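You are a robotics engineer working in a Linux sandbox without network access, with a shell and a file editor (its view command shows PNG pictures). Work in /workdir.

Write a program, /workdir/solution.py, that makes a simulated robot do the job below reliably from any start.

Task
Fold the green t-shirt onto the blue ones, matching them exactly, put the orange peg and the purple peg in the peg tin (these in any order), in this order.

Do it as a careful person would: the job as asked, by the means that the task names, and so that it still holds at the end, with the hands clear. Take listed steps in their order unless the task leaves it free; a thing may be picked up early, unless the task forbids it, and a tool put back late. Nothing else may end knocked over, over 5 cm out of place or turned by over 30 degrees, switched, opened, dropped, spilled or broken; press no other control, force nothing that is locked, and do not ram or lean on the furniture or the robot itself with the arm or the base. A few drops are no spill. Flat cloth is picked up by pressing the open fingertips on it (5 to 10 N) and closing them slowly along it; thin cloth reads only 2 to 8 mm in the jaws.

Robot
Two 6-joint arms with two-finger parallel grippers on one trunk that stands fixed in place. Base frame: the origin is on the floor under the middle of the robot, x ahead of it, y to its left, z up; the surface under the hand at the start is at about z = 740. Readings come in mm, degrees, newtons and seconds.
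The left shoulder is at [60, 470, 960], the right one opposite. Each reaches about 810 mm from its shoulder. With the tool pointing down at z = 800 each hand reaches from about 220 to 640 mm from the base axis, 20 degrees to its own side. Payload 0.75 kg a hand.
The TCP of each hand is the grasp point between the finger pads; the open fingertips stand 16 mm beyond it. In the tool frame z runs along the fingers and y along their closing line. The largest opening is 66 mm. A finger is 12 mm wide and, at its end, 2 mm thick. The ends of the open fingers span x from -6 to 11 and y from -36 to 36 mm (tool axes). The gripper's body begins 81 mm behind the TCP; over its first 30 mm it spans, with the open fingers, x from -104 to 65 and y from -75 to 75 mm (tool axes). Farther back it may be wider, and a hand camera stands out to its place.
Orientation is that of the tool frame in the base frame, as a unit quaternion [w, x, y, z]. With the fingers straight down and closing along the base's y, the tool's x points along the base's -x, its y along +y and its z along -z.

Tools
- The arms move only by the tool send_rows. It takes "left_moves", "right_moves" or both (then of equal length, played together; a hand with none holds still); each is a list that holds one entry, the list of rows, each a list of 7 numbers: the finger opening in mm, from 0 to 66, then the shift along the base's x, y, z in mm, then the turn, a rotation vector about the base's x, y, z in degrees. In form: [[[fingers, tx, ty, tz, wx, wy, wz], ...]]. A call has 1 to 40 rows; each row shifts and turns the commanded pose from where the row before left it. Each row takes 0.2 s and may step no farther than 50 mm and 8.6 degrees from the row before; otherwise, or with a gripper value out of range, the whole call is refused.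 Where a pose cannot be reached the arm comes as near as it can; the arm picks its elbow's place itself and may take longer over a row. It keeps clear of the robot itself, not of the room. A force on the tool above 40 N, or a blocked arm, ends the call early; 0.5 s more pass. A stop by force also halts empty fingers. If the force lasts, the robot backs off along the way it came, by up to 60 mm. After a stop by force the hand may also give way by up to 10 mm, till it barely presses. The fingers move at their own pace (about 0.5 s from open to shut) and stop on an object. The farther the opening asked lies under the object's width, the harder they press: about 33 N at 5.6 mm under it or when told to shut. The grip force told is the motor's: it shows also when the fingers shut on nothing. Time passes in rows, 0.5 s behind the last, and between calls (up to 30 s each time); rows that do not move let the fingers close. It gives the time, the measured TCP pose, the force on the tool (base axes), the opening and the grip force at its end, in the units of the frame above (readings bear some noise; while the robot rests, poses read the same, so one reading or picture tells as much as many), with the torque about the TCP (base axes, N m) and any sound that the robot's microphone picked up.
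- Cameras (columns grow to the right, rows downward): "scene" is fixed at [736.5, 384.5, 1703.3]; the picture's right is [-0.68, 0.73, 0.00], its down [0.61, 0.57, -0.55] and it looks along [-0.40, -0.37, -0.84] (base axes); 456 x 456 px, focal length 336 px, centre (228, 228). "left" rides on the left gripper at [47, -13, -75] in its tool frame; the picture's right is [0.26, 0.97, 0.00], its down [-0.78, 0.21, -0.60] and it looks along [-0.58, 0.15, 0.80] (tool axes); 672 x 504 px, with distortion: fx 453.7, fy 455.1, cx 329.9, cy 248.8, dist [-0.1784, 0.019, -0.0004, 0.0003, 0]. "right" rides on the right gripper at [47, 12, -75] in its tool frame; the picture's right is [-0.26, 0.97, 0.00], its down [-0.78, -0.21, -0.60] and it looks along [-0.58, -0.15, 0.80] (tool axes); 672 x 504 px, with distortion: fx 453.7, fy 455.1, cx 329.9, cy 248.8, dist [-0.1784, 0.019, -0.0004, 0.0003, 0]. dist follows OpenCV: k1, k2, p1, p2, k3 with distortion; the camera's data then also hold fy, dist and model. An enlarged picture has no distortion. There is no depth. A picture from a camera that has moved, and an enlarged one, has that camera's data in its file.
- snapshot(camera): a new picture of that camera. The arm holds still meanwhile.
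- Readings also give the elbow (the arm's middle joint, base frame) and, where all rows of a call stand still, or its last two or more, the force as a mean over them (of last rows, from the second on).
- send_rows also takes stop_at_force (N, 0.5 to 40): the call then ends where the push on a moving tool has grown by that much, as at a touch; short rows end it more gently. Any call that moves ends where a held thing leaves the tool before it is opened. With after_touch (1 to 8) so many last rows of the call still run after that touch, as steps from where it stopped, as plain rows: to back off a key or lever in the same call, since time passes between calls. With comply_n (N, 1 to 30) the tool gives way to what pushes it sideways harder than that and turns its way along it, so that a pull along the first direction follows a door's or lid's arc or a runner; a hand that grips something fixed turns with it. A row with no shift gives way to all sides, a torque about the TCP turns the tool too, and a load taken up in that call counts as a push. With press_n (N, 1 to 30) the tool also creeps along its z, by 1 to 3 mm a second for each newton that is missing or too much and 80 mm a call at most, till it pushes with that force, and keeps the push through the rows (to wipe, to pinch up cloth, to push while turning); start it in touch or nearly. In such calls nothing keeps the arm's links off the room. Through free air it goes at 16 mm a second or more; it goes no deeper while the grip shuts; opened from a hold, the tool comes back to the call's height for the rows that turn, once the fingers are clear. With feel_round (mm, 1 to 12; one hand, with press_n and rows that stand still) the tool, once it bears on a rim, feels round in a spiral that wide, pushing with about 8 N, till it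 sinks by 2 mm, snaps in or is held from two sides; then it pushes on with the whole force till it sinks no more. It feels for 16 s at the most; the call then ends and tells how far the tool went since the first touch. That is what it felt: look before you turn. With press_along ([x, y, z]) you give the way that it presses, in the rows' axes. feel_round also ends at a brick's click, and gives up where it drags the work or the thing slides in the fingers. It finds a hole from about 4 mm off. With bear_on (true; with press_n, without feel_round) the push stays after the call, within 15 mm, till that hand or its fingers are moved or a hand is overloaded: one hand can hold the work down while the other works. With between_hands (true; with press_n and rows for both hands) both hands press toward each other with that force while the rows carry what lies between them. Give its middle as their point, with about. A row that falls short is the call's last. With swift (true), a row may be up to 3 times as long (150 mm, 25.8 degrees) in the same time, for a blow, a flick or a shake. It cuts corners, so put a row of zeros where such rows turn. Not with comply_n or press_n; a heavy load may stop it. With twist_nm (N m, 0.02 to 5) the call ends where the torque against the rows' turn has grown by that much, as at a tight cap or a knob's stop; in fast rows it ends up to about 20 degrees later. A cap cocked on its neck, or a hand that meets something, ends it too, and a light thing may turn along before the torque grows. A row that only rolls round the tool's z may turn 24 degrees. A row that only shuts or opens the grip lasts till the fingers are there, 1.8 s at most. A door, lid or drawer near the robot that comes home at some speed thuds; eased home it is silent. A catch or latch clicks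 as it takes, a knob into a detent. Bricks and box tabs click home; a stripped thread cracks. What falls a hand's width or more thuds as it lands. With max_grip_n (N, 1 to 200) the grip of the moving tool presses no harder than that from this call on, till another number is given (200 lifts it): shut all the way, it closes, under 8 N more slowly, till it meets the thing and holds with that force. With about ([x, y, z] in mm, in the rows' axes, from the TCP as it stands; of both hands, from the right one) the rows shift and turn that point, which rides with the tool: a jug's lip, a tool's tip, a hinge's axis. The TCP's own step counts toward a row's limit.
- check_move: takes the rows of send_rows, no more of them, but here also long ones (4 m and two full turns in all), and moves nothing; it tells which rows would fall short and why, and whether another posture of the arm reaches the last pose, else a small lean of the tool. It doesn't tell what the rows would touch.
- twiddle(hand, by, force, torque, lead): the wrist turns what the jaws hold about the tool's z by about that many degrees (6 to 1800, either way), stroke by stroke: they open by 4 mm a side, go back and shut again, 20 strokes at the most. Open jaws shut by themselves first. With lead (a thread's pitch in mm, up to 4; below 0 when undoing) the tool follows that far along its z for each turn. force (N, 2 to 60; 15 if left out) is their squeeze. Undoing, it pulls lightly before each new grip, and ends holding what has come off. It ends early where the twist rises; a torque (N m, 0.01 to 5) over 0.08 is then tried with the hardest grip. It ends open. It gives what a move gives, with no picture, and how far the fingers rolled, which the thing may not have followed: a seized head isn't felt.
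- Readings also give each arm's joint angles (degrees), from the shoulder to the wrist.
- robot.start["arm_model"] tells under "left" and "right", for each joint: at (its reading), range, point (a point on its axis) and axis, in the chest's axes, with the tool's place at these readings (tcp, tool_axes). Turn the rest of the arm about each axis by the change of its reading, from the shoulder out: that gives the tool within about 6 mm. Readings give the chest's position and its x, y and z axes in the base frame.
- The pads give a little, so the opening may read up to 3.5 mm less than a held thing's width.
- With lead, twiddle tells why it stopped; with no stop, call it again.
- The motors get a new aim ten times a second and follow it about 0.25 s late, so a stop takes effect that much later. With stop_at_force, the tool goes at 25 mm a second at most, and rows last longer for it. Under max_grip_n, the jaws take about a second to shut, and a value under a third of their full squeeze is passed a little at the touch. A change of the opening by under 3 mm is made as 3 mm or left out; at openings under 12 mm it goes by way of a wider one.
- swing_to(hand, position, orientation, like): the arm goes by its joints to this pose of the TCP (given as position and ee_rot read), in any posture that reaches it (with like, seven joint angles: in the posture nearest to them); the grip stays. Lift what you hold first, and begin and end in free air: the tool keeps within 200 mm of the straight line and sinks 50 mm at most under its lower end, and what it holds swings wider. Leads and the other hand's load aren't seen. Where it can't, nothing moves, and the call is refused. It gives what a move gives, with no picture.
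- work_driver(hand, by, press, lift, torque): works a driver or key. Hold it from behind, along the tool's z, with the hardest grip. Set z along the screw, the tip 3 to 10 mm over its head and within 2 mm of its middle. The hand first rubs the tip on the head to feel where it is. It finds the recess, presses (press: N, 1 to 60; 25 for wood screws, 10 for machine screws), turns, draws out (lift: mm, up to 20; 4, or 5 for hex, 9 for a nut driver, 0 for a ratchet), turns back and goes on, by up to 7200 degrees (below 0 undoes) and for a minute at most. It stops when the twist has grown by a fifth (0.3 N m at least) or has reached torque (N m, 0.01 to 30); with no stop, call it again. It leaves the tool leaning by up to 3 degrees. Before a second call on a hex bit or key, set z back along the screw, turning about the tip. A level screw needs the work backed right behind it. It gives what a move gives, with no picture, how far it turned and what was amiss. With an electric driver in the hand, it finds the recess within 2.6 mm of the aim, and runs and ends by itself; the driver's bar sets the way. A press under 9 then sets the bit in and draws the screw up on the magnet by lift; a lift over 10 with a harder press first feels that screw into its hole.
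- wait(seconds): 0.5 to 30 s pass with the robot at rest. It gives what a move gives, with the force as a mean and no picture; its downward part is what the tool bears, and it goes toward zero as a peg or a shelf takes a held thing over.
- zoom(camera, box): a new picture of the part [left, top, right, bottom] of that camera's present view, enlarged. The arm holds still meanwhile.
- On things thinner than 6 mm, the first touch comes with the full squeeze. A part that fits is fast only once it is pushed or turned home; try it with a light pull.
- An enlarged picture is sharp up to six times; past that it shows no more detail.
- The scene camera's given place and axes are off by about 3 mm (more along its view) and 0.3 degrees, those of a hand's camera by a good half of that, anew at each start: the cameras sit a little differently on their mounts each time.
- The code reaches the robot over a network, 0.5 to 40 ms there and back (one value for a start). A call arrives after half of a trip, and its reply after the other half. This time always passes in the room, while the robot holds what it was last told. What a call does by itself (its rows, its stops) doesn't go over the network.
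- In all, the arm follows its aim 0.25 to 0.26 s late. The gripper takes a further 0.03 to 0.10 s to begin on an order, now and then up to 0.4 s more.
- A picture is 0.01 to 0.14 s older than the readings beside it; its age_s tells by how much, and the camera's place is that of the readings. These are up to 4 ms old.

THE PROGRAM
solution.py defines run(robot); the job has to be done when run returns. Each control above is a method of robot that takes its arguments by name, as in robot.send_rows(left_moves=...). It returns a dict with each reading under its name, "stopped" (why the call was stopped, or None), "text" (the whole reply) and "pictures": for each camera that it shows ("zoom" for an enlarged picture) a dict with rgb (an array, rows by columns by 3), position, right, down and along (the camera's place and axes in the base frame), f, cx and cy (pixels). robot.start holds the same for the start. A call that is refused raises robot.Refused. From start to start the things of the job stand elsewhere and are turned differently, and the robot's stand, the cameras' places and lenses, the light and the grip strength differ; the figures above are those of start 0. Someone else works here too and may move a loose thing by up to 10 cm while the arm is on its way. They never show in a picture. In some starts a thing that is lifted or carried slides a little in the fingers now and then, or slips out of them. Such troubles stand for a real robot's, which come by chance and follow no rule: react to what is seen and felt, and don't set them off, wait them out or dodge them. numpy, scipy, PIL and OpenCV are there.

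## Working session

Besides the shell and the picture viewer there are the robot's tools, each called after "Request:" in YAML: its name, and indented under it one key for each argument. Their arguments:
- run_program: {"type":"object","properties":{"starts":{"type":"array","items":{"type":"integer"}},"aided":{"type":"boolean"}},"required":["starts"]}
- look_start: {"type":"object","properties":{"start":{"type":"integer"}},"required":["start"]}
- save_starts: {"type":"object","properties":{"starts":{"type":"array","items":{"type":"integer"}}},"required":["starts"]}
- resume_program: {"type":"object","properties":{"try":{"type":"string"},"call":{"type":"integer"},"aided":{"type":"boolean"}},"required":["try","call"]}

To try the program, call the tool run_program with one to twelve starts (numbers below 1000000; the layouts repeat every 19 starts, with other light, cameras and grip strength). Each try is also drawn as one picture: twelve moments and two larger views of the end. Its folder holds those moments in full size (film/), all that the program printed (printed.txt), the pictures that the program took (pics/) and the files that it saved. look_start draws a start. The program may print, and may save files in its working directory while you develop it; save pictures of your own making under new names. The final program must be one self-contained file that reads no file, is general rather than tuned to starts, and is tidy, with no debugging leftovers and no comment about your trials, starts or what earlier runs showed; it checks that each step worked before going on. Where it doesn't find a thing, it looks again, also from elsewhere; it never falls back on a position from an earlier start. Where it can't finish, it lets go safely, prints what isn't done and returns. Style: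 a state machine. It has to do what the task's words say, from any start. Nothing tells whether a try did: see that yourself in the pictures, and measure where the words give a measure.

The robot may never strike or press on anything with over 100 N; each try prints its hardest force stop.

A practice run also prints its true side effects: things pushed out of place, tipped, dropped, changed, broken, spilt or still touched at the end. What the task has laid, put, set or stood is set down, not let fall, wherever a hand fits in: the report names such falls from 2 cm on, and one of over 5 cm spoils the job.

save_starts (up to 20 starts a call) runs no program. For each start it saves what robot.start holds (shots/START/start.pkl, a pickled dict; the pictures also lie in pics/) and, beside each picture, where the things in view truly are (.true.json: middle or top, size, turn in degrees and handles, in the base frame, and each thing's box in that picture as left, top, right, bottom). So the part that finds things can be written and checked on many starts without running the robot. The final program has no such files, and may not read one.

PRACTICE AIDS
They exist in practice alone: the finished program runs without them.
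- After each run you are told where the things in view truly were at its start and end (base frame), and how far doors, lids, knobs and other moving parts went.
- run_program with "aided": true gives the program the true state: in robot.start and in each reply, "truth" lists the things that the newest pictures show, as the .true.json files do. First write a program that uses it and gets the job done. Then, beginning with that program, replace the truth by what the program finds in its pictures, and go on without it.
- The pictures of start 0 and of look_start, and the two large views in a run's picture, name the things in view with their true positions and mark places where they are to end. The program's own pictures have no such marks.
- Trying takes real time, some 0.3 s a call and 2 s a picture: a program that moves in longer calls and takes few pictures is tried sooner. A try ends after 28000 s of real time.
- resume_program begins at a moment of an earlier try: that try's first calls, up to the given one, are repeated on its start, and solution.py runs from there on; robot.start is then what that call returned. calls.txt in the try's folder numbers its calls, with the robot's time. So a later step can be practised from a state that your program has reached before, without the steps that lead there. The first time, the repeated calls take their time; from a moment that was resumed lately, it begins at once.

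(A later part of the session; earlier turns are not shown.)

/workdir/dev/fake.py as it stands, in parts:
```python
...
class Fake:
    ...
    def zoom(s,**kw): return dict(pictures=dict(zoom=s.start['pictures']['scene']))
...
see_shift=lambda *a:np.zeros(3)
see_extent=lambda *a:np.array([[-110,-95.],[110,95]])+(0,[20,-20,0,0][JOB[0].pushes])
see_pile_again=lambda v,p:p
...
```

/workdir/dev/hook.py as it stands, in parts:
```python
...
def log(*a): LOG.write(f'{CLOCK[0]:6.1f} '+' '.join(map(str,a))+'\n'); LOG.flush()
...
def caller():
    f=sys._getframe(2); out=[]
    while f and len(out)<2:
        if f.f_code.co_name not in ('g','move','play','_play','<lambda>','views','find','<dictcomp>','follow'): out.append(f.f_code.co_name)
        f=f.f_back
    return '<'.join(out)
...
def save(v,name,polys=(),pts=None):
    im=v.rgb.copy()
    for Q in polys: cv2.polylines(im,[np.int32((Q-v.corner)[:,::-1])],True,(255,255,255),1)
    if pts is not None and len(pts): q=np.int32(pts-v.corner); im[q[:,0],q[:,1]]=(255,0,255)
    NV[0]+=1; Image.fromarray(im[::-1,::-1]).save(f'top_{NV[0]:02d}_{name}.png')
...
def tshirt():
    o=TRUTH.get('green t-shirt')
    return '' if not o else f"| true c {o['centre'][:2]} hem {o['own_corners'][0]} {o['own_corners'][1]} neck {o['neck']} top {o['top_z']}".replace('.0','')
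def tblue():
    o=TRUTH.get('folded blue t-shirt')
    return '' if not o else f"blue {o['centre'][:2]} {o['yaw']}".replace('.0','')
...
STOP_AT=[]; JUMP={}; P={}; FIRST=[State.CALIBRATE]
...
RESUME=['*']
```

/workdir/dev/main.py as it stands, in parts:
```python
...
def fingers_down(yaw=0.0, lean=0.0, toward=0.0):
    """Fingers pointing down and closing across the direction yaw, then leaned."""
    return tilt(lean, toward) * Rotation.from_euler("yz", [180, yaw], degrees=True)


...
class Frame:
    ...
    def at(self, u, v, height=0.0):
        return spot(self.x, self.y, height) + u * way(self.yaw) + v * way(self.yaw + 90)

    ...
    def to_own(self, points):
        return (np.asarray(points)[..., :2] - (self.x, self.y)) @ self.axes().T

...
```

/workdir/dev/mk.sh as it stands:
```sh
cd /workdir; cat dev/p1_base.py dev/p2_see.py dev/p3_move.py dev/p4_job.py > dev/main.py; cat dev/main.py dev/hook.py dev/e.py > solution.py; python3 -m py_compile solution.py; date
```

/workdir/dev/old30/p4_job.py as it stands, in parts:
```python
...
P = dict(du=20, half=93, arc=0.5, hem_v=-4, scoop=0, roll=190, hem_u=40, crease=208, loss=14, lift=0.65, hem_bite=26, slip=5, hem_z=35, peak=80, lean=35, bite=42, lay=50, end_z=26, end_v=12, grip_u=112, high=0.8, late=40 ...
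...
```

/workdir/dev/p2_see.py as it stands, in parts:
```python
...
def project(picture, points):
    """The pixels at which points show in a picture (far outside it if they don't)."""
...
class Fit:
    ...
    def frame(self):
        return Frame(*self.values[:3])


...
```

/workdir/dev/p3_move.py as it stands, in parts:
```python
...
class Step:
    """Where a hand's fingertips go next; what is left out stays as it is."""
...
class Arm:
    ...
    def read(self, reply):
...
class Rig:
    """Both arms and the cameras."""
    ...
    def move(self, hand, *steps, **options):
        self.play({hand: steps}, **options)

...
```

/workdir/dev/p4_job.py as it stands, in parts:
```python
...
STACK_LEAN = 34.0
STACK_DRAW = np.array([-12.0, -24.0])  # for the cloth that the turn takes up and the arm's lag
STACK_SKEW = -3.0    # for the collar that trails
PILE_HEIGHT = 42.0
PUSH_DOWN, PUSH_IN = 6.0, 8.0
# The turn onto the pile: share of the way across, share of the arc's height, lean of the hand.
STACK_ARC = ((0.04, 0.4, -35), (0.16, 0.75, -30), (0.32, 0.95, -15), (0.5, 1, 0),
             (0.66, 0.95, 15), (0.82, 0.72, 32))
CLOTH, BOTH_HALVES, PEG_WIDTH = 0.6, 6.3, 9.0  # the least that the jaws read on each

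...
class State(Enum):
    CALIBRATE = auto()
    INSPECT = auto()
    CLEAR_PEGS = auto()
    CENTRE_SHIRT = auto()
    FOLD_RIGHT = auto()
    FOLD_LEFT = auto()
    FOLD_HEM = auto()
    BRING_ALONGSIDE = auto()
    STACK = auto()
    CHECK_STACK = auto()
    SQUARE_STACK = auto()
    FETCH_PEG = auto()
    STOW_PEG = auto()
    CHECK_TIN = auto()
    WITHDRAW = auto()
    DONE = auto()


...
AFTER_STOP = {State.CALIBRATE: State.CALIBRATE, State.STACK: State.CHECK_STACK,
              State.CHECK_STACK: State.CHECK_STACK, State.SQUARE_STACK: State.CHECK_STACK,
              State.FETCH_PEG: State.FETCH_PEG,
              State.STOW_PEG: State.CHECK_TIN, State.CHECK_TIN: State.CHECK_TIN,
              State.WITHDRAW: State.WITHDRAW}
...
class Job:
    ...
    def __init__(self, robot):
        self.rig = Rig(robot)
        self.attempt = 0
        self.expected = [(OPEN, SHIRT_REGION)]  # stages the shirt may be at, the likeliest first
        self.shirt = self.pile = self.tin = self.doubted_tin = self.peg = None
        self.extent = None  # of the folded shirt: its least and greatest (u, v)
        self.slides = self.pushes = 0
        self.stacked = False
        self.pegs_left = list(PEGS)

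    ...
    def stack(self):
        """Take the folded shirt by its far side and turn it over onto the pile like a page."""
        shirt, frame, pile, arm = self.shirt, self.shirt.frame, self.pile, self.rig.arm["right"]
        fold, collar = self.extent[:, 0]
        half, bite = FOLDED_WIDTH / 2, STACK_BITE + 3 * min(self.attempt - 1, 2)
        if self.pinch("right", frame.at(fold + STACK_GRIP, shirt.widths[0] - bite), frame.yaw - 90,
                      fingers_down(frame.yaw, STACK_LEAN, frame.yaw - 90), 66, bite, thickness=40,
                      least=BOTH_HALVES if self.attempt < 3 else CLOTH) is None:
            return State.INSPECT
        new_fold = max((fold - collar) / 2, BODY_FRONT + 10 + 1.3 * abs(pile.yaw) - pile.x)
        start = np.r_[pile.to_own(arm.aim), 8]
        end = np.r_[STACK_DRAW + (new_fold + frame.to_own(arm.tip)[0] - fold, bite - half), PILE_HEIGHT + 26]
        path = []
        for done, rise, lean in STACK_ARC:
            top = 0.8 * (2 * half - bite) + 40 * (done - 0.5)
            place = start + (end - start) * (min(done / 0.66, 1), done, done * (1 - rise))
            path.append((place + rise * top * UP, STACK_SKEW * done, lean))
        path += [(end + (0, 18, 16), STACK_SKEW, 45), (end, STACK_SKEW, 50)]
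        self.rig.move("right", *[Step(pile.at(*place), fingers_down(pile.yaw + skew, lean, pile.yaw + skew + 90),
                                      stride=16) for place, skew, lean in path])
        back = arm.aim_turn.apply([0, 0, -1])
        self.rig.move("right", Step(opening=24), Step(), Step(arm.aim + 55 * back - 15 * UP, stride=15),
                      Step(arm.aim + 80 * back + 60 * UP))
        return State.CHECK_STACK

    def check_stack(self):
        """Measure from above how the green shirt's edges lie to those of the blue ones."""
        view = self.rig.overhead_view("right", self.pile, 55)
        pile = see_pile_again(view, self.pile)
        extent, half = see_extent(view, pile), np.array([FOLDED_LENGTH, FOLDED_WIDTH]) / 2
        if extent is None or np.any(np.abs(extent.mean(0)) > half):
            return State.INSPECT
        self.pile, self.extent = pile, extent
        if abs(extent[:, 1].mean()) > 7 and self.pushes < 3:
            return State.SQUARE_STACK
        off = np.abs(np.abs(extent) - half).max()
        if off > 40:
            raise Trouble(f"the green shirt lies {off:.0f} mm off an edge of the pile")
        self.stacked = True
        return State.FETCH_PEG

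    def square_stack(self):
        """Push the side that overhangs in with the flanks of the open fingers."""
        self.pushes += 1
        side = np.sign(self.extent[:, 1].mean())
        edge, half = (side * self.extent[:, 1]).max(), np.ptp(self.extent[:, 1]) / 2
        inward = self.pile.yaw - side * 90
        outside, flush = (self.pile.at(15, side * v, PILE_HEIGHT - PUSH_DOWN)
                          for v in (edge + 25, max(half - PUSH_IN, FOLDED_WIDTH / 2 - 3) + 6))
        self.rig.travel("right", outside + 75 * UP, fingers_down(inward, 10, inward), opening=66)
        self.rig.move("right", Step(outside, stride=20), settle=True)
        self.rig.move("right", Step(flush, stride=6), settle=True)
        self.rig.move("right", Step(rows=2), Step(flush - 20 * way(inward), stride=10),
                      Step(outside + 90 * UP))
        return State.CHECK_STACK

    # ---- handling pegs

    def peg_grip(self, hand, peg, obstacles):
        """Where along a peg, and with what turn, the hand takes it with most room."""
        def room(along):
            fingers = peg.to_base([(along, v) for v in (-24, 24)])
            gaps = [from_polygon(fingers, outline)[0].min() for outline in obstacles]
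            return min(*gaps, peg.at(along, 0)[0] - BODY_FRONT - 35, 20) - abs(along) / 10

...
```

```bash
cd /workdir; for k in 477 478 482 485 489 490 494 496 498 506 507 510; do echo "== $k pinches: $(grep -A1 -E 'touch_down<pinch.*press' runs/034_start$k/log.txt | grep 'pinch<stack' | sed -E 's/.*w=([0-9.]+).*/\1/' | tr '\n' ' ') slides $(grep -c 'bring_alongside<run.*press' runs/034_start$k/log.txt)"; awk '/STATE CHECK_STACK/{c++} c>=1' runs/034_start$k/log.txt | grep -E "SEE end|  square_stack<run" | awk '/SEE/{n=0;print;next}{n++; if(n==2)print}' | sed -E 's/ hem .* top / top /; s/\.0\b//g; s/size [^f]*//; s/^ *[0-9.]+ +//; s/square_stack<run r/   push/; s/ +/ /g' | cut -c1-130; done; python3 dev/seq.py 034 - 266x6 end:0 end:-1
```

```text
== 477 pinches: 7.0  slides 1
SEE end [ -85. -121. 127. 67.] frame (290,-419,-2) | true c [309, -447] top 817 blue [295, -423] -93
 push tip=[ 304. -518. 776.] e=[ 2. -0. 0.] Fz=-2 w=65.4 
SEE end [ -88. -109. 127. 74.] frame (290,-416,-2) | true c [309, -438] top 817 blue [294, -416] -90
 push tip=[ 303. -514. 779.] e=[1. 0. 3.] Fz=-3 w=65.4 
SEE end [ -90. -108. 129. 75.] frame (290,-413,-2) | true c [309, -434] top 817 blue [294, -414] -89
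 push tip=[ 303. -511. 778.] e=[1. 0. 2.] Fz=-2 w=65.4 
SEE end [ -91. -107. 130. 79.] frame (290,-412,-2) | true c [309, -430] top 818 blue [294, -411] -88
== 478 pinches: 7.9  slides 1
SEE end [-118. -119. 104. 73.] frame (309,-569,0.4) | true c [296, -594] top 821 blue [308, -574] -90
 push tip=[ 326. -667. 779.] e=[ 2. -1. 3.] Fz=-2 w=65.8 
SEE end [-116. -111. 101. 77.] frame (309,-561,0.4) | true c [294, -583] top 821 blue [306, -565] -88
 push tip=[ 326. -659. 778.] e=[ 2. -1. 2.] Fz=-1 w=65.8 
SEE end [-116. -101. 100. 89.] frame (309,-561,0.4) | true c [293, -573] top 821 blue [305, -557] -87
== 482 pinches: 4.3 8.5  slides 1
SEE end [ -96. -126. 125. 51.] frame (301,-386,4.1) | true c [309, -424] top 822 blue [299, -388] -86
 push tip=[ 326. -484. 777.] e=[ 3. -1. 1.] Fz=-2 w=65.9 
SEE end [ -95. -117. 124. 55.] frame (301,-380,4.1) | true c [307, -414] top 823 blue [298, -381] -85
 push tip=[ 324. -476. 778.] e=[ 2. -0. 2.] Fz=-1 w=65.9 
SEE end [ -96. -117. 123. 56.] frame (300,-372,4.1) | true c [306, -407] top 823 blue [297, -375] -85
 push tip=[ 324. -469. 778.] e=[ 2. -1. 2.] Fz=-1 w=65.9 
SEE end [ -95. -116. 123. 57.] frame (300,-365,4.1) | true c [306, -399] top 823 blue [296, -369] -84
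== 485 pinches: 8.4  slides 1
SEE end [ -97. -123. 121. 63.] frame (354,-465,3) | true c [352, -496] top 833 blue [346, -473] -88
 push tip=[ 378. -561. 777.] e=[ 3. -0. 1.] Fz=-1 w=66 
SEE end [ -97. -109. 117. 69.] frame (354,-460,3) | true c [350, -485] top 832 blue [344, -465] -85
 push tip=[ 376. -556. 777.] e=[2. 0. 1.] Fz=-2 w=66 
SEE end [ -97. -107. 115. 71.] frame (354,-456,3) | true c [349, -480] top 831 blue [343, -461] -84
 push tip=[ 375. -551. 779.] e=[1. 1. 3.] Fz=-2 w=66 
SEE end [ -97. -105. 114. 72.] frame (354,-453,3) | true c [349, -476] top 831 blue [342, -458] -83
== 489 pinches: 6.8  slides 1
SEE end [-108. -122. 125. 66.] frame (309,-514,5.9) | true c [309, -544] top 824 blue [304, -519] -84
 push tip=[ 336. -610. 777.] e=[ 3. -1. 1.] Fz=-3 w=66 
SEE end [-107. -117. 124. 65.] frame (308,-509,5.9) | true c [308, -539] top 824 blue [303, -515] -83
 push tip=[ 334. -605. 777.] e=[ 1. -0. 1.] Fz=-2 w=66 
SEE end [-107. -115. 122. 65.] frame (308,-504,5.9) | true c [307, -533] top 824 blue [302, -510] -82
 push tip=[ 334. -600. 777.] e=[ 2. -1. 1.] Fz=-2 w=66 
SEE end [-106. -115. 122. 64.] frame (307,-497,5.9) | true c [306, -527] top 824 blue [301, -505] -81
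== 490 pinches: 7.6  slides 1
SEE end [ -88. -131. 130. 78.] frame (282,-508,-3.6) | true c [307, -534] top 823 blue [295, -515] -94
 push tip=[ 292. -612. 776.] e=[ 1. -1. -0.] Fz=-2 w=65.6 
SEE end [ -90. -110. 130. 90.] frame (283,-504,-3.6) | true c [308, -522] top 822 blue [294, -505] -91
 push tip=[ 293. -604. 779.] e=[ 2. -1. 3.] Fz=-2 w=65.6 
SEE end [ -92. -107. 130. 96.] frame (283,-502,-3.6) | true c [308, -516] top 822 blue [294, -501] -90
== 494 pinches: 7.0  slides 1
SEE end [-105. -72. 113. 115.] frame (298,-437,-3.6) | true c [293, -416] top 819 blue [295, -439] -93
 push tip=[ 322. -339. 776.] e=[ 3. 2. -0.] Fz=-2 w=66 
SEE end [-105. -72. 114. 109.] frame (298,-436,-3.6) | true c [292, -418] top 818 blue [295, -439] -93
 push tip=[ 321. -339. 777.] e=[2. 1. 1.] Fz=-2 w=66 
SEE end [-106. -72. 114. 109.] frame (298,-436,-3.6) | true c [292, -418] top 818 blue [295, -439] -93
 push tip=[ 321. -340. 778.] e=[2. 1. 2.] Fz=-2 w=66 
SEE end [-105. -73. 115. 108.] frame (298,-436,-3.6) | true c [292, -418] top 818 blue [295, -439] -93
== 496 pinches: 6.8  slides 1
SEE end [-95. -69. 125. 121.] frame (285,-428,-2.6) | true c [304, -404] top 818 blue [296, -429] -94
 push tip=[ 307. -330. 776.] e=[3. 1. 0.] Fz=-2 w=66 
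SEE end [-94. -70. 123. 116.] frame (285,-432,-2.6) | true c [303, -409] top 818 blue [294, -433] -95
 push tip=[ 307. -335. 777.] e=[2. 0. 1.] Fz=-2 w=66 
SEE end [-94. -70. 121. 115.] frame (285,-438,-2.6) | true c [303, -415] top 819 blue [294, -436] -96
 push tip=[ 306. -341. 778.] e=[ 2. -0. 2.] Fz=-1 w=66 
SEE end [-94. -71. 121. 114.] frame (285,-440,-2.6) | true c [302, -419] top 820 blue [294, -439] -96
== 498 pinches: 6.1 6.5  slides 1
SEE end [-109. -91. 105. 113.] frame (365,-478,2.6) | true c [353, -471] top 827 blue [359, -481] -87
 push tip=[ 376. -377. 775.] e=[ 0. 1. -1.] Fz=-2 w=66.1 
SEE end [-110. -91. 105. 107.] frame (365,-478,2.6) | true c [352, -472] top 826 blue [359, -481] -87
 push tip=[ 376. -381. 780.] e=[ 1. -1. 4.] Fz=-2 w=66.1 
SEE end [-109. -91. 106. 106.] frame (365,-478,2.6) | true c [352, -472] top 825 blue [359, -481] -87
 push tip=[ 377. -381. 777.] e=[ 1. -1. 1.] Fz=-3 w=66.1 
SEE end [-110. -91. 105. 106.] frame (365,-478,2.6) | true c [352, -472] top 825 blue [359, -481] -87
== 506 pinches: 7.7  slides 1
SEE end [-95. -75. 121. 117.] frame (292,-404,1.1) | true c [304, -378] top 815 blue [296, -402] -93
 push tip=[ 307. -307. 771.] e=[ 1. -0. -5.] Fz=-1 w=65.5 
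SEE end [-97. -77. 119. 112.] frame (293,-412,1.1) | true c [304, -388] top 819 blue [296, -408] -94
 push tip=[ 307. -315. 775.] e=[ 1. -1. -1.] Fz=-3 w=65.5 
SEE end [-97. -83. 120. 106.] frame (293,-414,1.1) | true c [303, -396] top 820 blue [296, -415] -94
 push tip=[ 306. -315. 776.] e=[-0. 1. -0.] Fz=-2 w=65.5 
SEE end [-97. -84. 121. 105.] frame (293,-414,1.1) | true c [303, -397] top 821 blue [296, -415] -94
== 507 pinches: 8.1  slides 1
SEE end [-100. -83. 117. 120.] frame (360,-561,1.3) | true c [357, -542] top 841 blue [358, -564] -89
 push tip=[ 375. -462. 777.] e=[ 2. -1. 1.] Fz=-2 w=65.8 
SEE end [-102. -85. 118. 113.] frame (360,-561,1.3) | true c [356, -545] top 838 blue [358, -566] -89
 push tip=[ 375. -463. 779.] e=[3. 0. 3.] Fz=-2 w=65.8 
SEE end [-102. -87. 116. 112.] frame (360,-561,1.3) | true c [356, -546] top 837 blue [358, -567] -89
 push tip=[ 373. -463. 778.] e=[ 1. -0. 2.] Fz=-2 w=65.8 
SEE end [-102. -86. 116. 112.] frame (360,-561,1.3) | true c [356, -546] top 837 blue [358, -567] -89
== 510 pinches: 7.0  slides 1
SEE end [-105. -85. 115. 113.] frame (303,-432,4) | true c [303, -413] top 824 blue [310, -431] -86
 push tip=[ 314. -334. 778.] e=[3. 0. 2.] Fz=-1 w=65.9 
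SEE end [-107. -86. 115. 107.] frame (303,-433,4) | true c [303, -416] top 823 blue [309, -432] -86
 push tip=[ 314. -336. 779.] e=[ 3. -2. 3.] Fz=-2 w=65.9 
SEE end [-107. -88. 115. 106.] frame (303,-432,4) | true c [303, -417] top 823 blue [310, -433] -87
 push tip=[ 312. -334. 777.] e=[1. 0. 1.] Fz=-2 w=65.9 
SEE end [-107. -87. 116. 107.] frame (303,-433,4) | true c [303, -417] top 823 blue [310, -433] -87
```

View /workdir/pics/v.png

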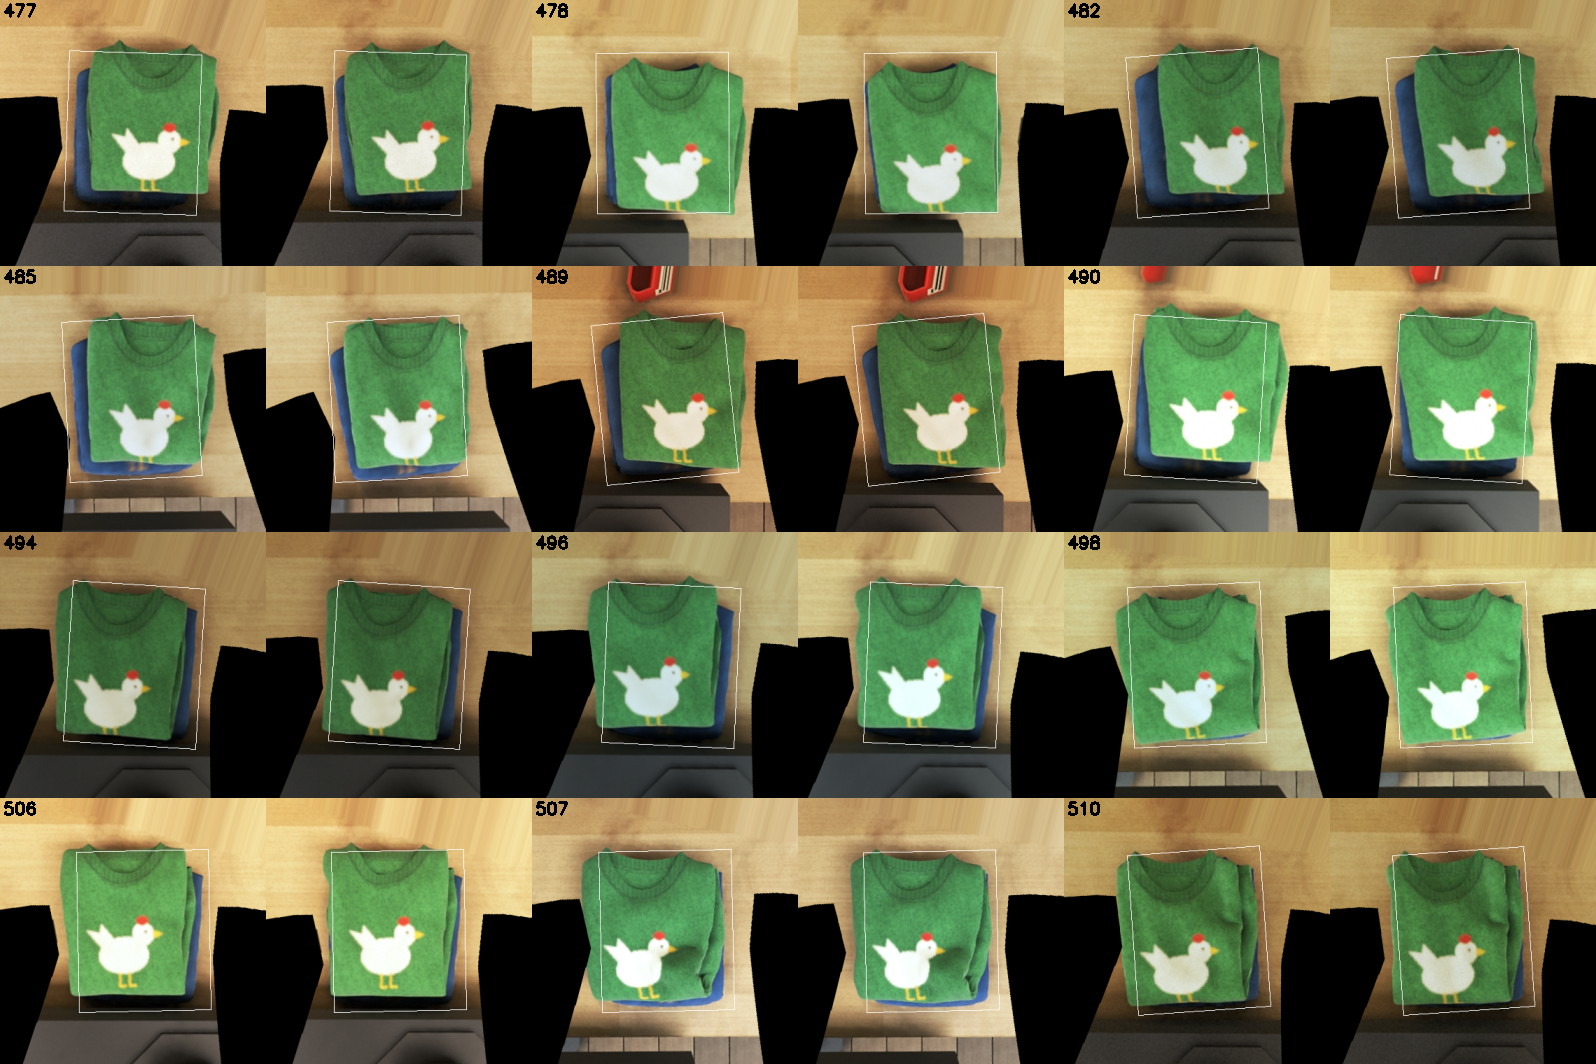

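```bash
cd /workdir; python3 - <<'E'
p='/workdir/dev/p4_job.py'; s=open(p).read()
s=s.replace("    SQUARE_STACK = auto()\n","")
s=s.replace("              State.CHECK_STACK: State.CHECK_STACK, State.SQUARE_STACK: State.CHECK_STACK,\n              State.FETCH_PEG: State.FETCH_PEG,\n","              State.CHECK_STACK: State.CHECK_STACK, State.FETCH_PEG: State.FETCH_PEG,\n")
s=s.replace("self.slides = self.pushes = 0","self.slides = 0").replace("PUSH_DOWN, PUSH_IN = 6.0, 8.0\n","")
s=s.replace("""        if abs(extent[:, 1].mean()) > 7 and self.pushes < 3:
            return State.SQUARE_STACK
""","")
s=s.replace(s[s.index("    def square_stack(self):"):s.index("    # ---- handling pegs")],"")
s=s.replace("np.array([-12.0, -24.0])","np.array([-13.0, -28.0])")
open(p,'w').write(s)
p='/workdir/dev/hook.py'; s=open(p).read()
s=s.replace("PEEK=[]\n","""PEEK=[]; SPLIT=[]
_move0=Rig.move
def _move(s,hand,*steps,**k):
    if SPLIT and sys._getframe(1).f_code.co_name=='stack' and len(steps)>5:
        for st in steps:
            _move0(s,hand,st,**k); p=JOB[0].pile
            px=project(s.scene,p.at(0,60,60)); im=s.robot.zoom(camera='scene',box=[int(px[0]-65),int(px[1]-65),int(px[0]+65),int(px[1]+65)])['pictures']['zoom']['rgb']
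            NV[0]+=1; Image.fromarray(im).save(f'top_{NV[0]:02d}_flip.png'); log('PEEK',tshirt(),tblue())
    else: _move0(s,hand,*steps,**k)
Rig.move=_move
""")
s=s.replace("'play','_play',","'play','_play','_move',")
open(p,'w').write(s)
p='/workdir/dev/fake.py'; s=open(p).read()
s=s.replace("+(0,[20,-20,0,0][JOB[0].pushes])","")
open(p,'w').write(s)
E
cat > dev/e.py <<'E'
def setup():
    STOP_AT.append('FETCH_PEG'); SPLIT.append(1); RESUME[0]='034'
E
sh dev/mk.sh; OMP_NUM_THREADS=1 python3 dev/fake.py 0; grep -h -E "!!|TROUB|Trace|Error|FINI" /tmp/x_start0/log.txt; grep "STATE STACK" runs/034_start{506,496}/log.txt; tail -40 runs/034_start506/calls.txt | head -3 | cut -c1-150; grep -n "" runs/034_start506/calls.txt | sed -n 128,136p | cut -c1-120
```

```text
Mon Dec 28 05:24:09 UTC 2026
 169.8 TROUBLE dev stop ['putting the orange peg in the tin', 'putting the purple peg in the tin']
runs/034_start506/log.txt: 201.0 STATE STACK call 129
runs/034_start496/log.txt: 149.2 STATE STACK call 89
124 192.9 s send_rows
125 192.9 s zoom
126 198.9 s send_rows
128:128 201.0 s send_rows
129:129 201.0 s snapshot
130:130 207.8 s send_rows
131:131 208.7 s send_rows
132:132 208.7 s snapshot
133:133 210.2 s send_rows
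134:134 211.7 s send_rows
135:135 213.4 s send_rows
136:136 219.9 s send_rows
```

Request:
resume_program:
  try: "034_start506"
  call: 129
  aided: true

```text
start 506: the program ran to its end; ended at 234 s after 25 calls; force stops 0; side effects: none; picture: runs/035_start506/film.png
truly, at the start (base frame, mm): green t-shirt middle [413.0, -20.0, 742.0], its own corners (two of the hem, then the upper outer ends) [[182.0, -187.0, 742.0], [182.0, 146.0, 742.0], [528.0, 232.0, 743.0], [528.0, -272.0, 743.0]], the middle of its top edge [616.0, -20.0, 742.0], 100% lying open; orange peg middle [284.0, 188.0, 748.0], turned 148.0 degrees; purple peg middle [538.0, 329.0, 748.0], turned 50.0 degrees; folded blue t-shirt middle [295.0, -390.0, 771.0], turned -89.0 degrees; folded blue t-shirt middle [293.0, -387.0, 750.0], turned -92.0 degrees; peg tin middle [559.0, -361.0, 762.0], turned -90.0 degrees
truly, at the end (base frame, mm): green t-shirt middle [301.0, -400.0, 795.0], its own corners (two of the hem, then the upper outer ends) [[383.0, -329.0, 787.0], [369.0, -450.0, 787.0], [345.0, -337.0, 795.0], [337.0, -415.0, 790.0]], the middle of its top edge [414.0, -398.0, 779.0], 28% lying open; orange peg middle [315.0, 297.0, 748.0], turned 147.0 degrees; purple peg middle [483.0, 364.0, 748.0], turned 49.0 degrees; folded blue t-shirt middle [295.0, -398.0, 771.0], turned -91.0 degrees; folded blue t-shirt middle [293.0, -388.0, 750.0], turned -92.0 degrees; peg tin middle [559.0, -361.0, 762.0], turned -90.0 degrees
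```

```bash
cd /workdir; grep -E "PEEK|stack<|SEE end" runs/035_start506/log.txt | sed -E 's/\.0\b//g; s/ +/ /g' | cut -c1-150; python3 - <<'E'
import glob,numpy as np
from PIL import Image
T=sorted(glob.glob('/workdir/runs/035_start506/top_*_flip.png')); ims=[np.array(Image.open(t).resize((400,400))) for t in T]
Image.fromarray(np.vstack([np.hstack(ims[:4]),np.hstack(ims[4:8])])).save('/workdir/pics/v.png')
E
```

```text
 214.5 stack<run r tip=[ 322. -139. 782.] e=[ 2. -0. -6.] Fz=-3 w=6.8 
 214.5 PEEK | true c [295, -188] hem [374, -252, 769] [365, -162, 776] neck [411, -187, 742] top 801 blue [295, -390] -89
 215.9 stack<run r tip=[ 320. -178. 821.] e=[ 2. 1. -6.] Fz=-2 w=6.8 
 215.9 PEEK | true c [295, -200] hem [374, -253, 768] [363, -195, 800] neck [412, -189, 751] top 841 blue [295, -390] -89
 217.3 stack<run r tip=[ 318. -235. 846.] e=[ 3. -1. -6.] Fz=-2 w=6.8 
 217.3 PEEK | true c [296, -228] hem [373, -267, 768] [361, -248, 819] neck [411, -218, 771] top 868 blue [295, -390] -89
 218.7 stack<run r tip=[ 316. -296. 859.] e=[ 3. 0. -5.] Fz=-1 w=6.7 
 218.7 PEEK | true c [294, -266] hem [372, -282, 765] [357, -305, 829] neck [406, -269, 785] top 881 blue [295, -390] -89
 220.1 stack<run r tip=[ 313. -348. 861.] e=[ 3. 3. -5.] Fz=-2 w=6.7 
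 220.1 PEEK | true c [292, -302] hem [372, -288, 764] [355, -351, 831] neck [402, -311, 792] top 882 blue [295, -390] -89
 221.6 stack<run r tip=[ 314. -404. 846.] e=[ 3. 2. -8.] Fz=-0 w=6.7 
 221.6 PEEK | true c [291, -337] hem [373, -287, 767] [356, -390, 819] neck [400, -343, 791] top 883 blue [295, -390] -89
 222.9 stack<run r tip=[ 326. -455. 818.] e=[14. -5. -6.] Fz=1 w=6.7 
 222.9 PEEK | true c [300, -382] hem [381, -313, 787] [366, -434, 796] neck [411, -382, 784] top 848 blue [295, -398] -91
 224 stack<run r tip=[ 327. -474. 802.] e=[15. -7. -6.] Fz=2 w=6.7 
 224 PEEK | true c [301, -399] hem [383, -328, 787] [368, -450, 787] neck [413, -398, 781] top 831 blue [295, -398] -91
 226.8 stack<run r tip=[ 315. -536. 918.] e=[ 5. -7. -2.] Fz=-3 w=23.6 
 234.3 SEE end [ -98. -111. 122. 82.] size [220. 193.] frame (292,-390,1.1) | true c [301, -400] hem [383, -329, 787] [369, -450, 787] neck [414, -398
```

View /workdir/pics/v.png

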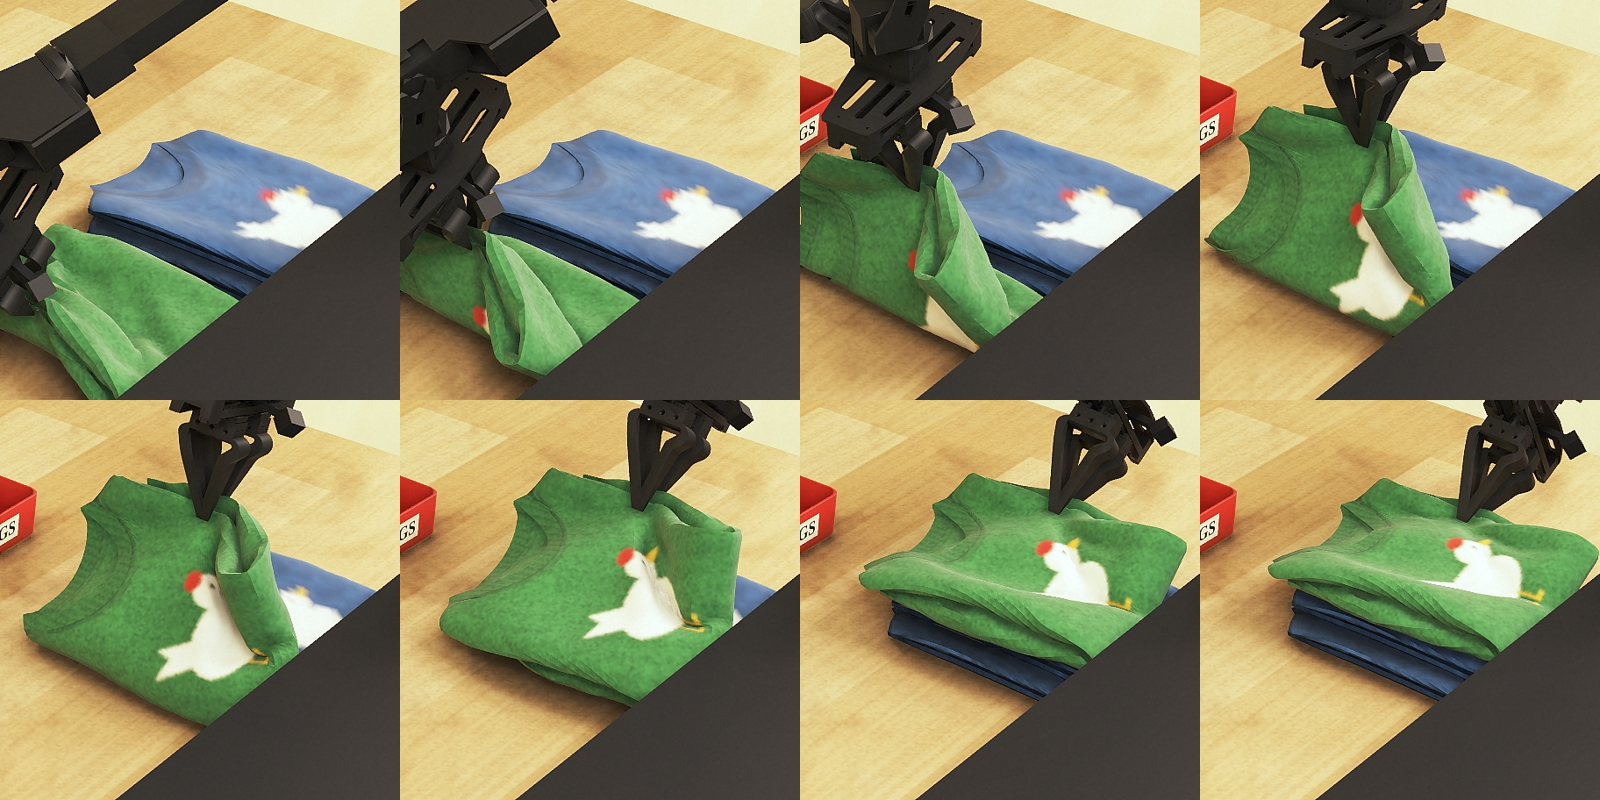

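```bash
cd /workdir; python3 - <<'E'
p='/workdir/dev/p4_job.py'; s=open(p).read()
old=s[s.index("PILE_HEIGHT = 42.0"):s.index("CLOTH, BOTH_HALVES")]
new='''# The turn onto the pile: share of the way across, height of the fingertips, lean of the hand.
STACK_ARC = ((0.04, 49, -35), (0.16, 87, -30), (0.32, 112, -15), (0.5, 124, 0), (0.66, 126, 15),
             (0.82, 115, 32), (0.95, 84, 45), (1, 68, 50))
'''
s=s.replace(old,new)
old=s[s.index("        start = np.r_[pile.to_own(arm.aim), 8]"):s.index("        back = arm.aim_turn.apply([0, 0, -1])")]
new='''        start = pile.to_own(arm.aim)
        end = STACK_DRAW + (new_fold + frame.to_own(arm.tip)[0] - fold, bite - half)
        arc = []
        for done, height, lean in STACK_ARC:
            place, yaw = start + (end - start) * (min(done / 0.66, 1), done), pile.yaw + STACK_SKEW * done
            arc.append(Step(pile.at(*place, height), fingers_down(yaw, lean, yaw + 90), stride=16))
        self.rig.move("right", *arc)
'''
s=s.replace(old,new); open(p,'w').write(s)
E
cat > dev/e.py <<'E'
def setup():
    STOP_AT.append('FETCH_PEG'); SPLIT.append(1); RESUME[0]='034'
    P['STACK_ARC']=((0.04, 49, -35), (0.16, 87, -30), (0.32, 112, -15), (0.5, 126, 0), (0.66, 138, 15),(.8,146,28),(.9,124,38),(.96,92,46),(1,68,50))
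E
cat > dev/pk.sh <<'E'
d=$(ls -d /workdir/runs/* | tail -1); grep -E "PEEK" $d/log.txt | tail -5 | sed -E 's/\.0\b//g; s/ +/ /g' | cut -c14-150; grep "stack<run" $d/log.txt | tail -2 | head -1; python3 /workdir/dev/endm.py $(basename $d | cut -c1-3) | head -1
python3 - $d <<'F'
import glob,sys,numpy as np
from PIL import Image
T=sorted(glob.glob(sys.argv[1]+'/top_*_flip.png'))[-4:]+glob.glob(sys.argv[1]+'/top_*_end.png'); Image.fromarray(np.hstack([np.array(Image.open(t).resize((320,320))) for t in T])).save('/workdir/pics/v.png')
F
E
sh dev/mk.sh; OMP_NUM_THREADS=1 python3 dev/fake.py 0; grep -h -E "!!|TROUB|Trace|Error|FINI" /tmp/x_start0/log.txt
```

```text
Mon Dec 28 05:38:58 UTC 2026
 170.5 TROUBLE dev stop ['putting the orange peg in the tin', 'putting the purple peg in the tin']
```

Request:
resume_program:
  try: "034_start506"
  call: 129
  aided: true

```text
start 506: the program ran to its end; ended at 235 s after 27 calls; force stops 0; side effects: none; picture: runs/036_start506/film.png
truly, at the start (base frame, mm): green t-shirt middle [413.0, -20.0, 742.0], its own corners (two of the hem, then the upper outer ends) [[182.0, -187.0, 742.0], [182.0, 146.0, 742.0], [528.0, 232.0, 743.0], [528.0, -272.0, 743.0]], the middle of its top edge [616.0, -20.0, 742.0], 100% lying open; orange peg middle [284.0, 188.0, 748.0], turned 148.0 degrees; purple peg middle [538.0, 329.0, 748.0], turned 50.0 degrees; folded blue t-shirt middle [295.0, -390.0, 771.0], turned -89.0 degrees; folded blue t-shirt middle [293.0, -387.0, 750.0], turned -92.0 degrees; peg tin middle [559.0, -361.0, 762.0], turned -90.0 degrees
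truly, at the end (base frame, mm): green t-shirt middle [300.0, -400.0, 795.0], its own corners (two of the hem, then the upper outer ends) [[381.0, -329.0, 787.0], [367.0, -447.0, 787.0], [340.0, -338.0, 795.0], [335.0, -410.0, 791.0]], the middle of its top edge [412.0, -399.0, 781.0], 28% lying open; orange peg middle [315.0, 297.0, 748.0], turned 147.0 degrees; purple peg middle [483.0, 364.0, 748.0], turned 49.0 degrees; folded blue t-shirt middle [295.0, -390.0, 771.0], turned -89.0 degrees; folded blue t-shirt middle [293.0, -387.0, 750.0], turned -92.0 degrees; peg tin middle [559.0, -361.0, 762.0], turned -90.0 degrees
```

```bash
sh /workdir/dev/pk.sh
```

```text
 true c [291, -306] hem [373, -289, 763] [354, -351, 840] neck [403, -316, 807] top 892 blue [295, -390] -89
 true c [290, -339] hem [374, -291, 779] [354, -386, 847] neck [400, -348, 820] top 897 blue [295, -390] -89
 true c [294, -378] hem [377, -317, 787] [359, -423, 825] neck [407, -386, 804] top 873 blue [295, -390] -89
 true c [298, -390] hem [378, -320, 787] [365, -437, 800] neck [410, -391, 791] top 842 blue [295, -390] -89
 true c [300, -400] hem [381, -329, 787] [367, -447, 787] neck [411, -401, 783] top 820 blue [295, -390] -89
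 225.2   stack<run r tip=[ 327. -475.  800.] e=[14. -7. -8.] Fz=2 w=6.5 
506 over n,r,f,l [-11  16   7 -12] size [225 193] yaw L,R,N,rect [ 4 -6 -2 -1] fill 0.90 nearx 193.17366016924973 dc [  5 -10] top 819.0 pile err [-3.  1.  0.]
```

View /workdir/pics/v.png

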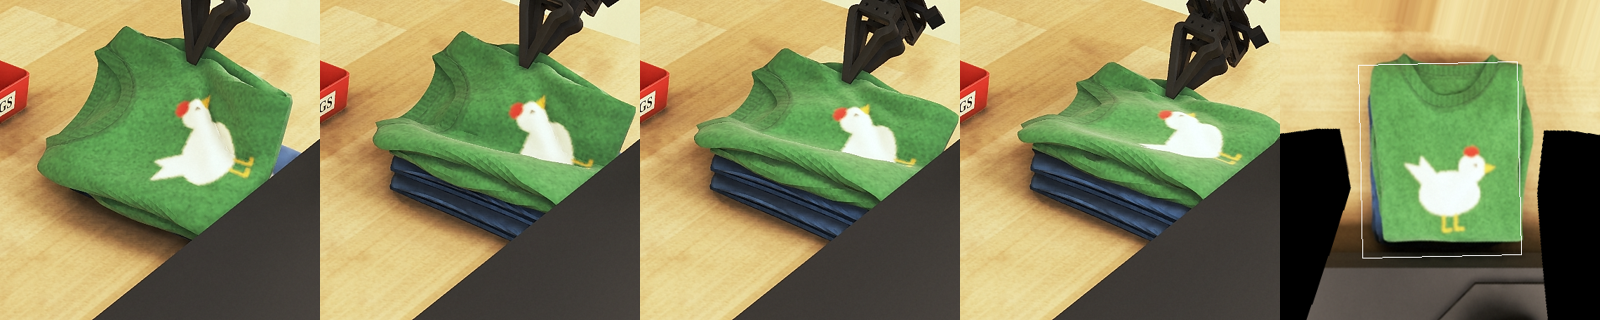

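```bash
cd /workdir; python3 - <<'E'
p='/workdir/dev/p4_job.py'; s=open(p).read()
old=s[s.index("STACK_ARC = (("):s.index("CLOTH, BOTH_HALVES")]
new='''STACK_ARC = ((0.04, 49, -35), (0.16, 87, -30), (0.32, 112, -15), (0.5, 126, 0), (0.66, 138, 15),
             (0.8, 146, 28), (0.9, 124, 38), (0.96, 92, 46), (1, 68, 50))
'''
s=s.replace(old,new).replace("np.array([-13.0, -28.0])","np.array([-8.0, -26.0])")
s=s.replace('''        self.rig.move("right", *arc)
        back =''','''        self.rig.move("right", *arc[:-1], settle=True)
        self.rig.move("right", arc[-1])
        back =''')
open(p,'w').write(s)
E
cat > dev/e.py <<'E'
def setup():
    pass
E
sh dev/mk.sh; for k in 0 3 12 14; do OMP_NUM_THREADS=1 python3 dev/fake.py $k & done; wait; grep -h -E "!!|TROUB|Trace|Error|FINI" /tmp/x_start{0,3,12,14}/log.txt | head -20
```

```text
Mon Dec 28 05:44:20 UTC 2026
 285.7 FINISHED
 287.9 FINISHED
 283.3 FINISHED
 103.5    !! left [596.  52. 775.] [ 26.  67.  43.  54.  54. 166.] e=5 er=0 dq=8 hit=False low=778
 110.8    !! left [596.  52. 775.] [ 26.  67.  43.  54.  54. 166.] e=5 er=0 dq=0 hit=False low=778
 110.8    !! left [596.  52. 775.] [ 26.  67.  43.  54.  54. 166.] e=5 er=0 dq=0 hit=False low=778
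 307.1 FINISHED
```

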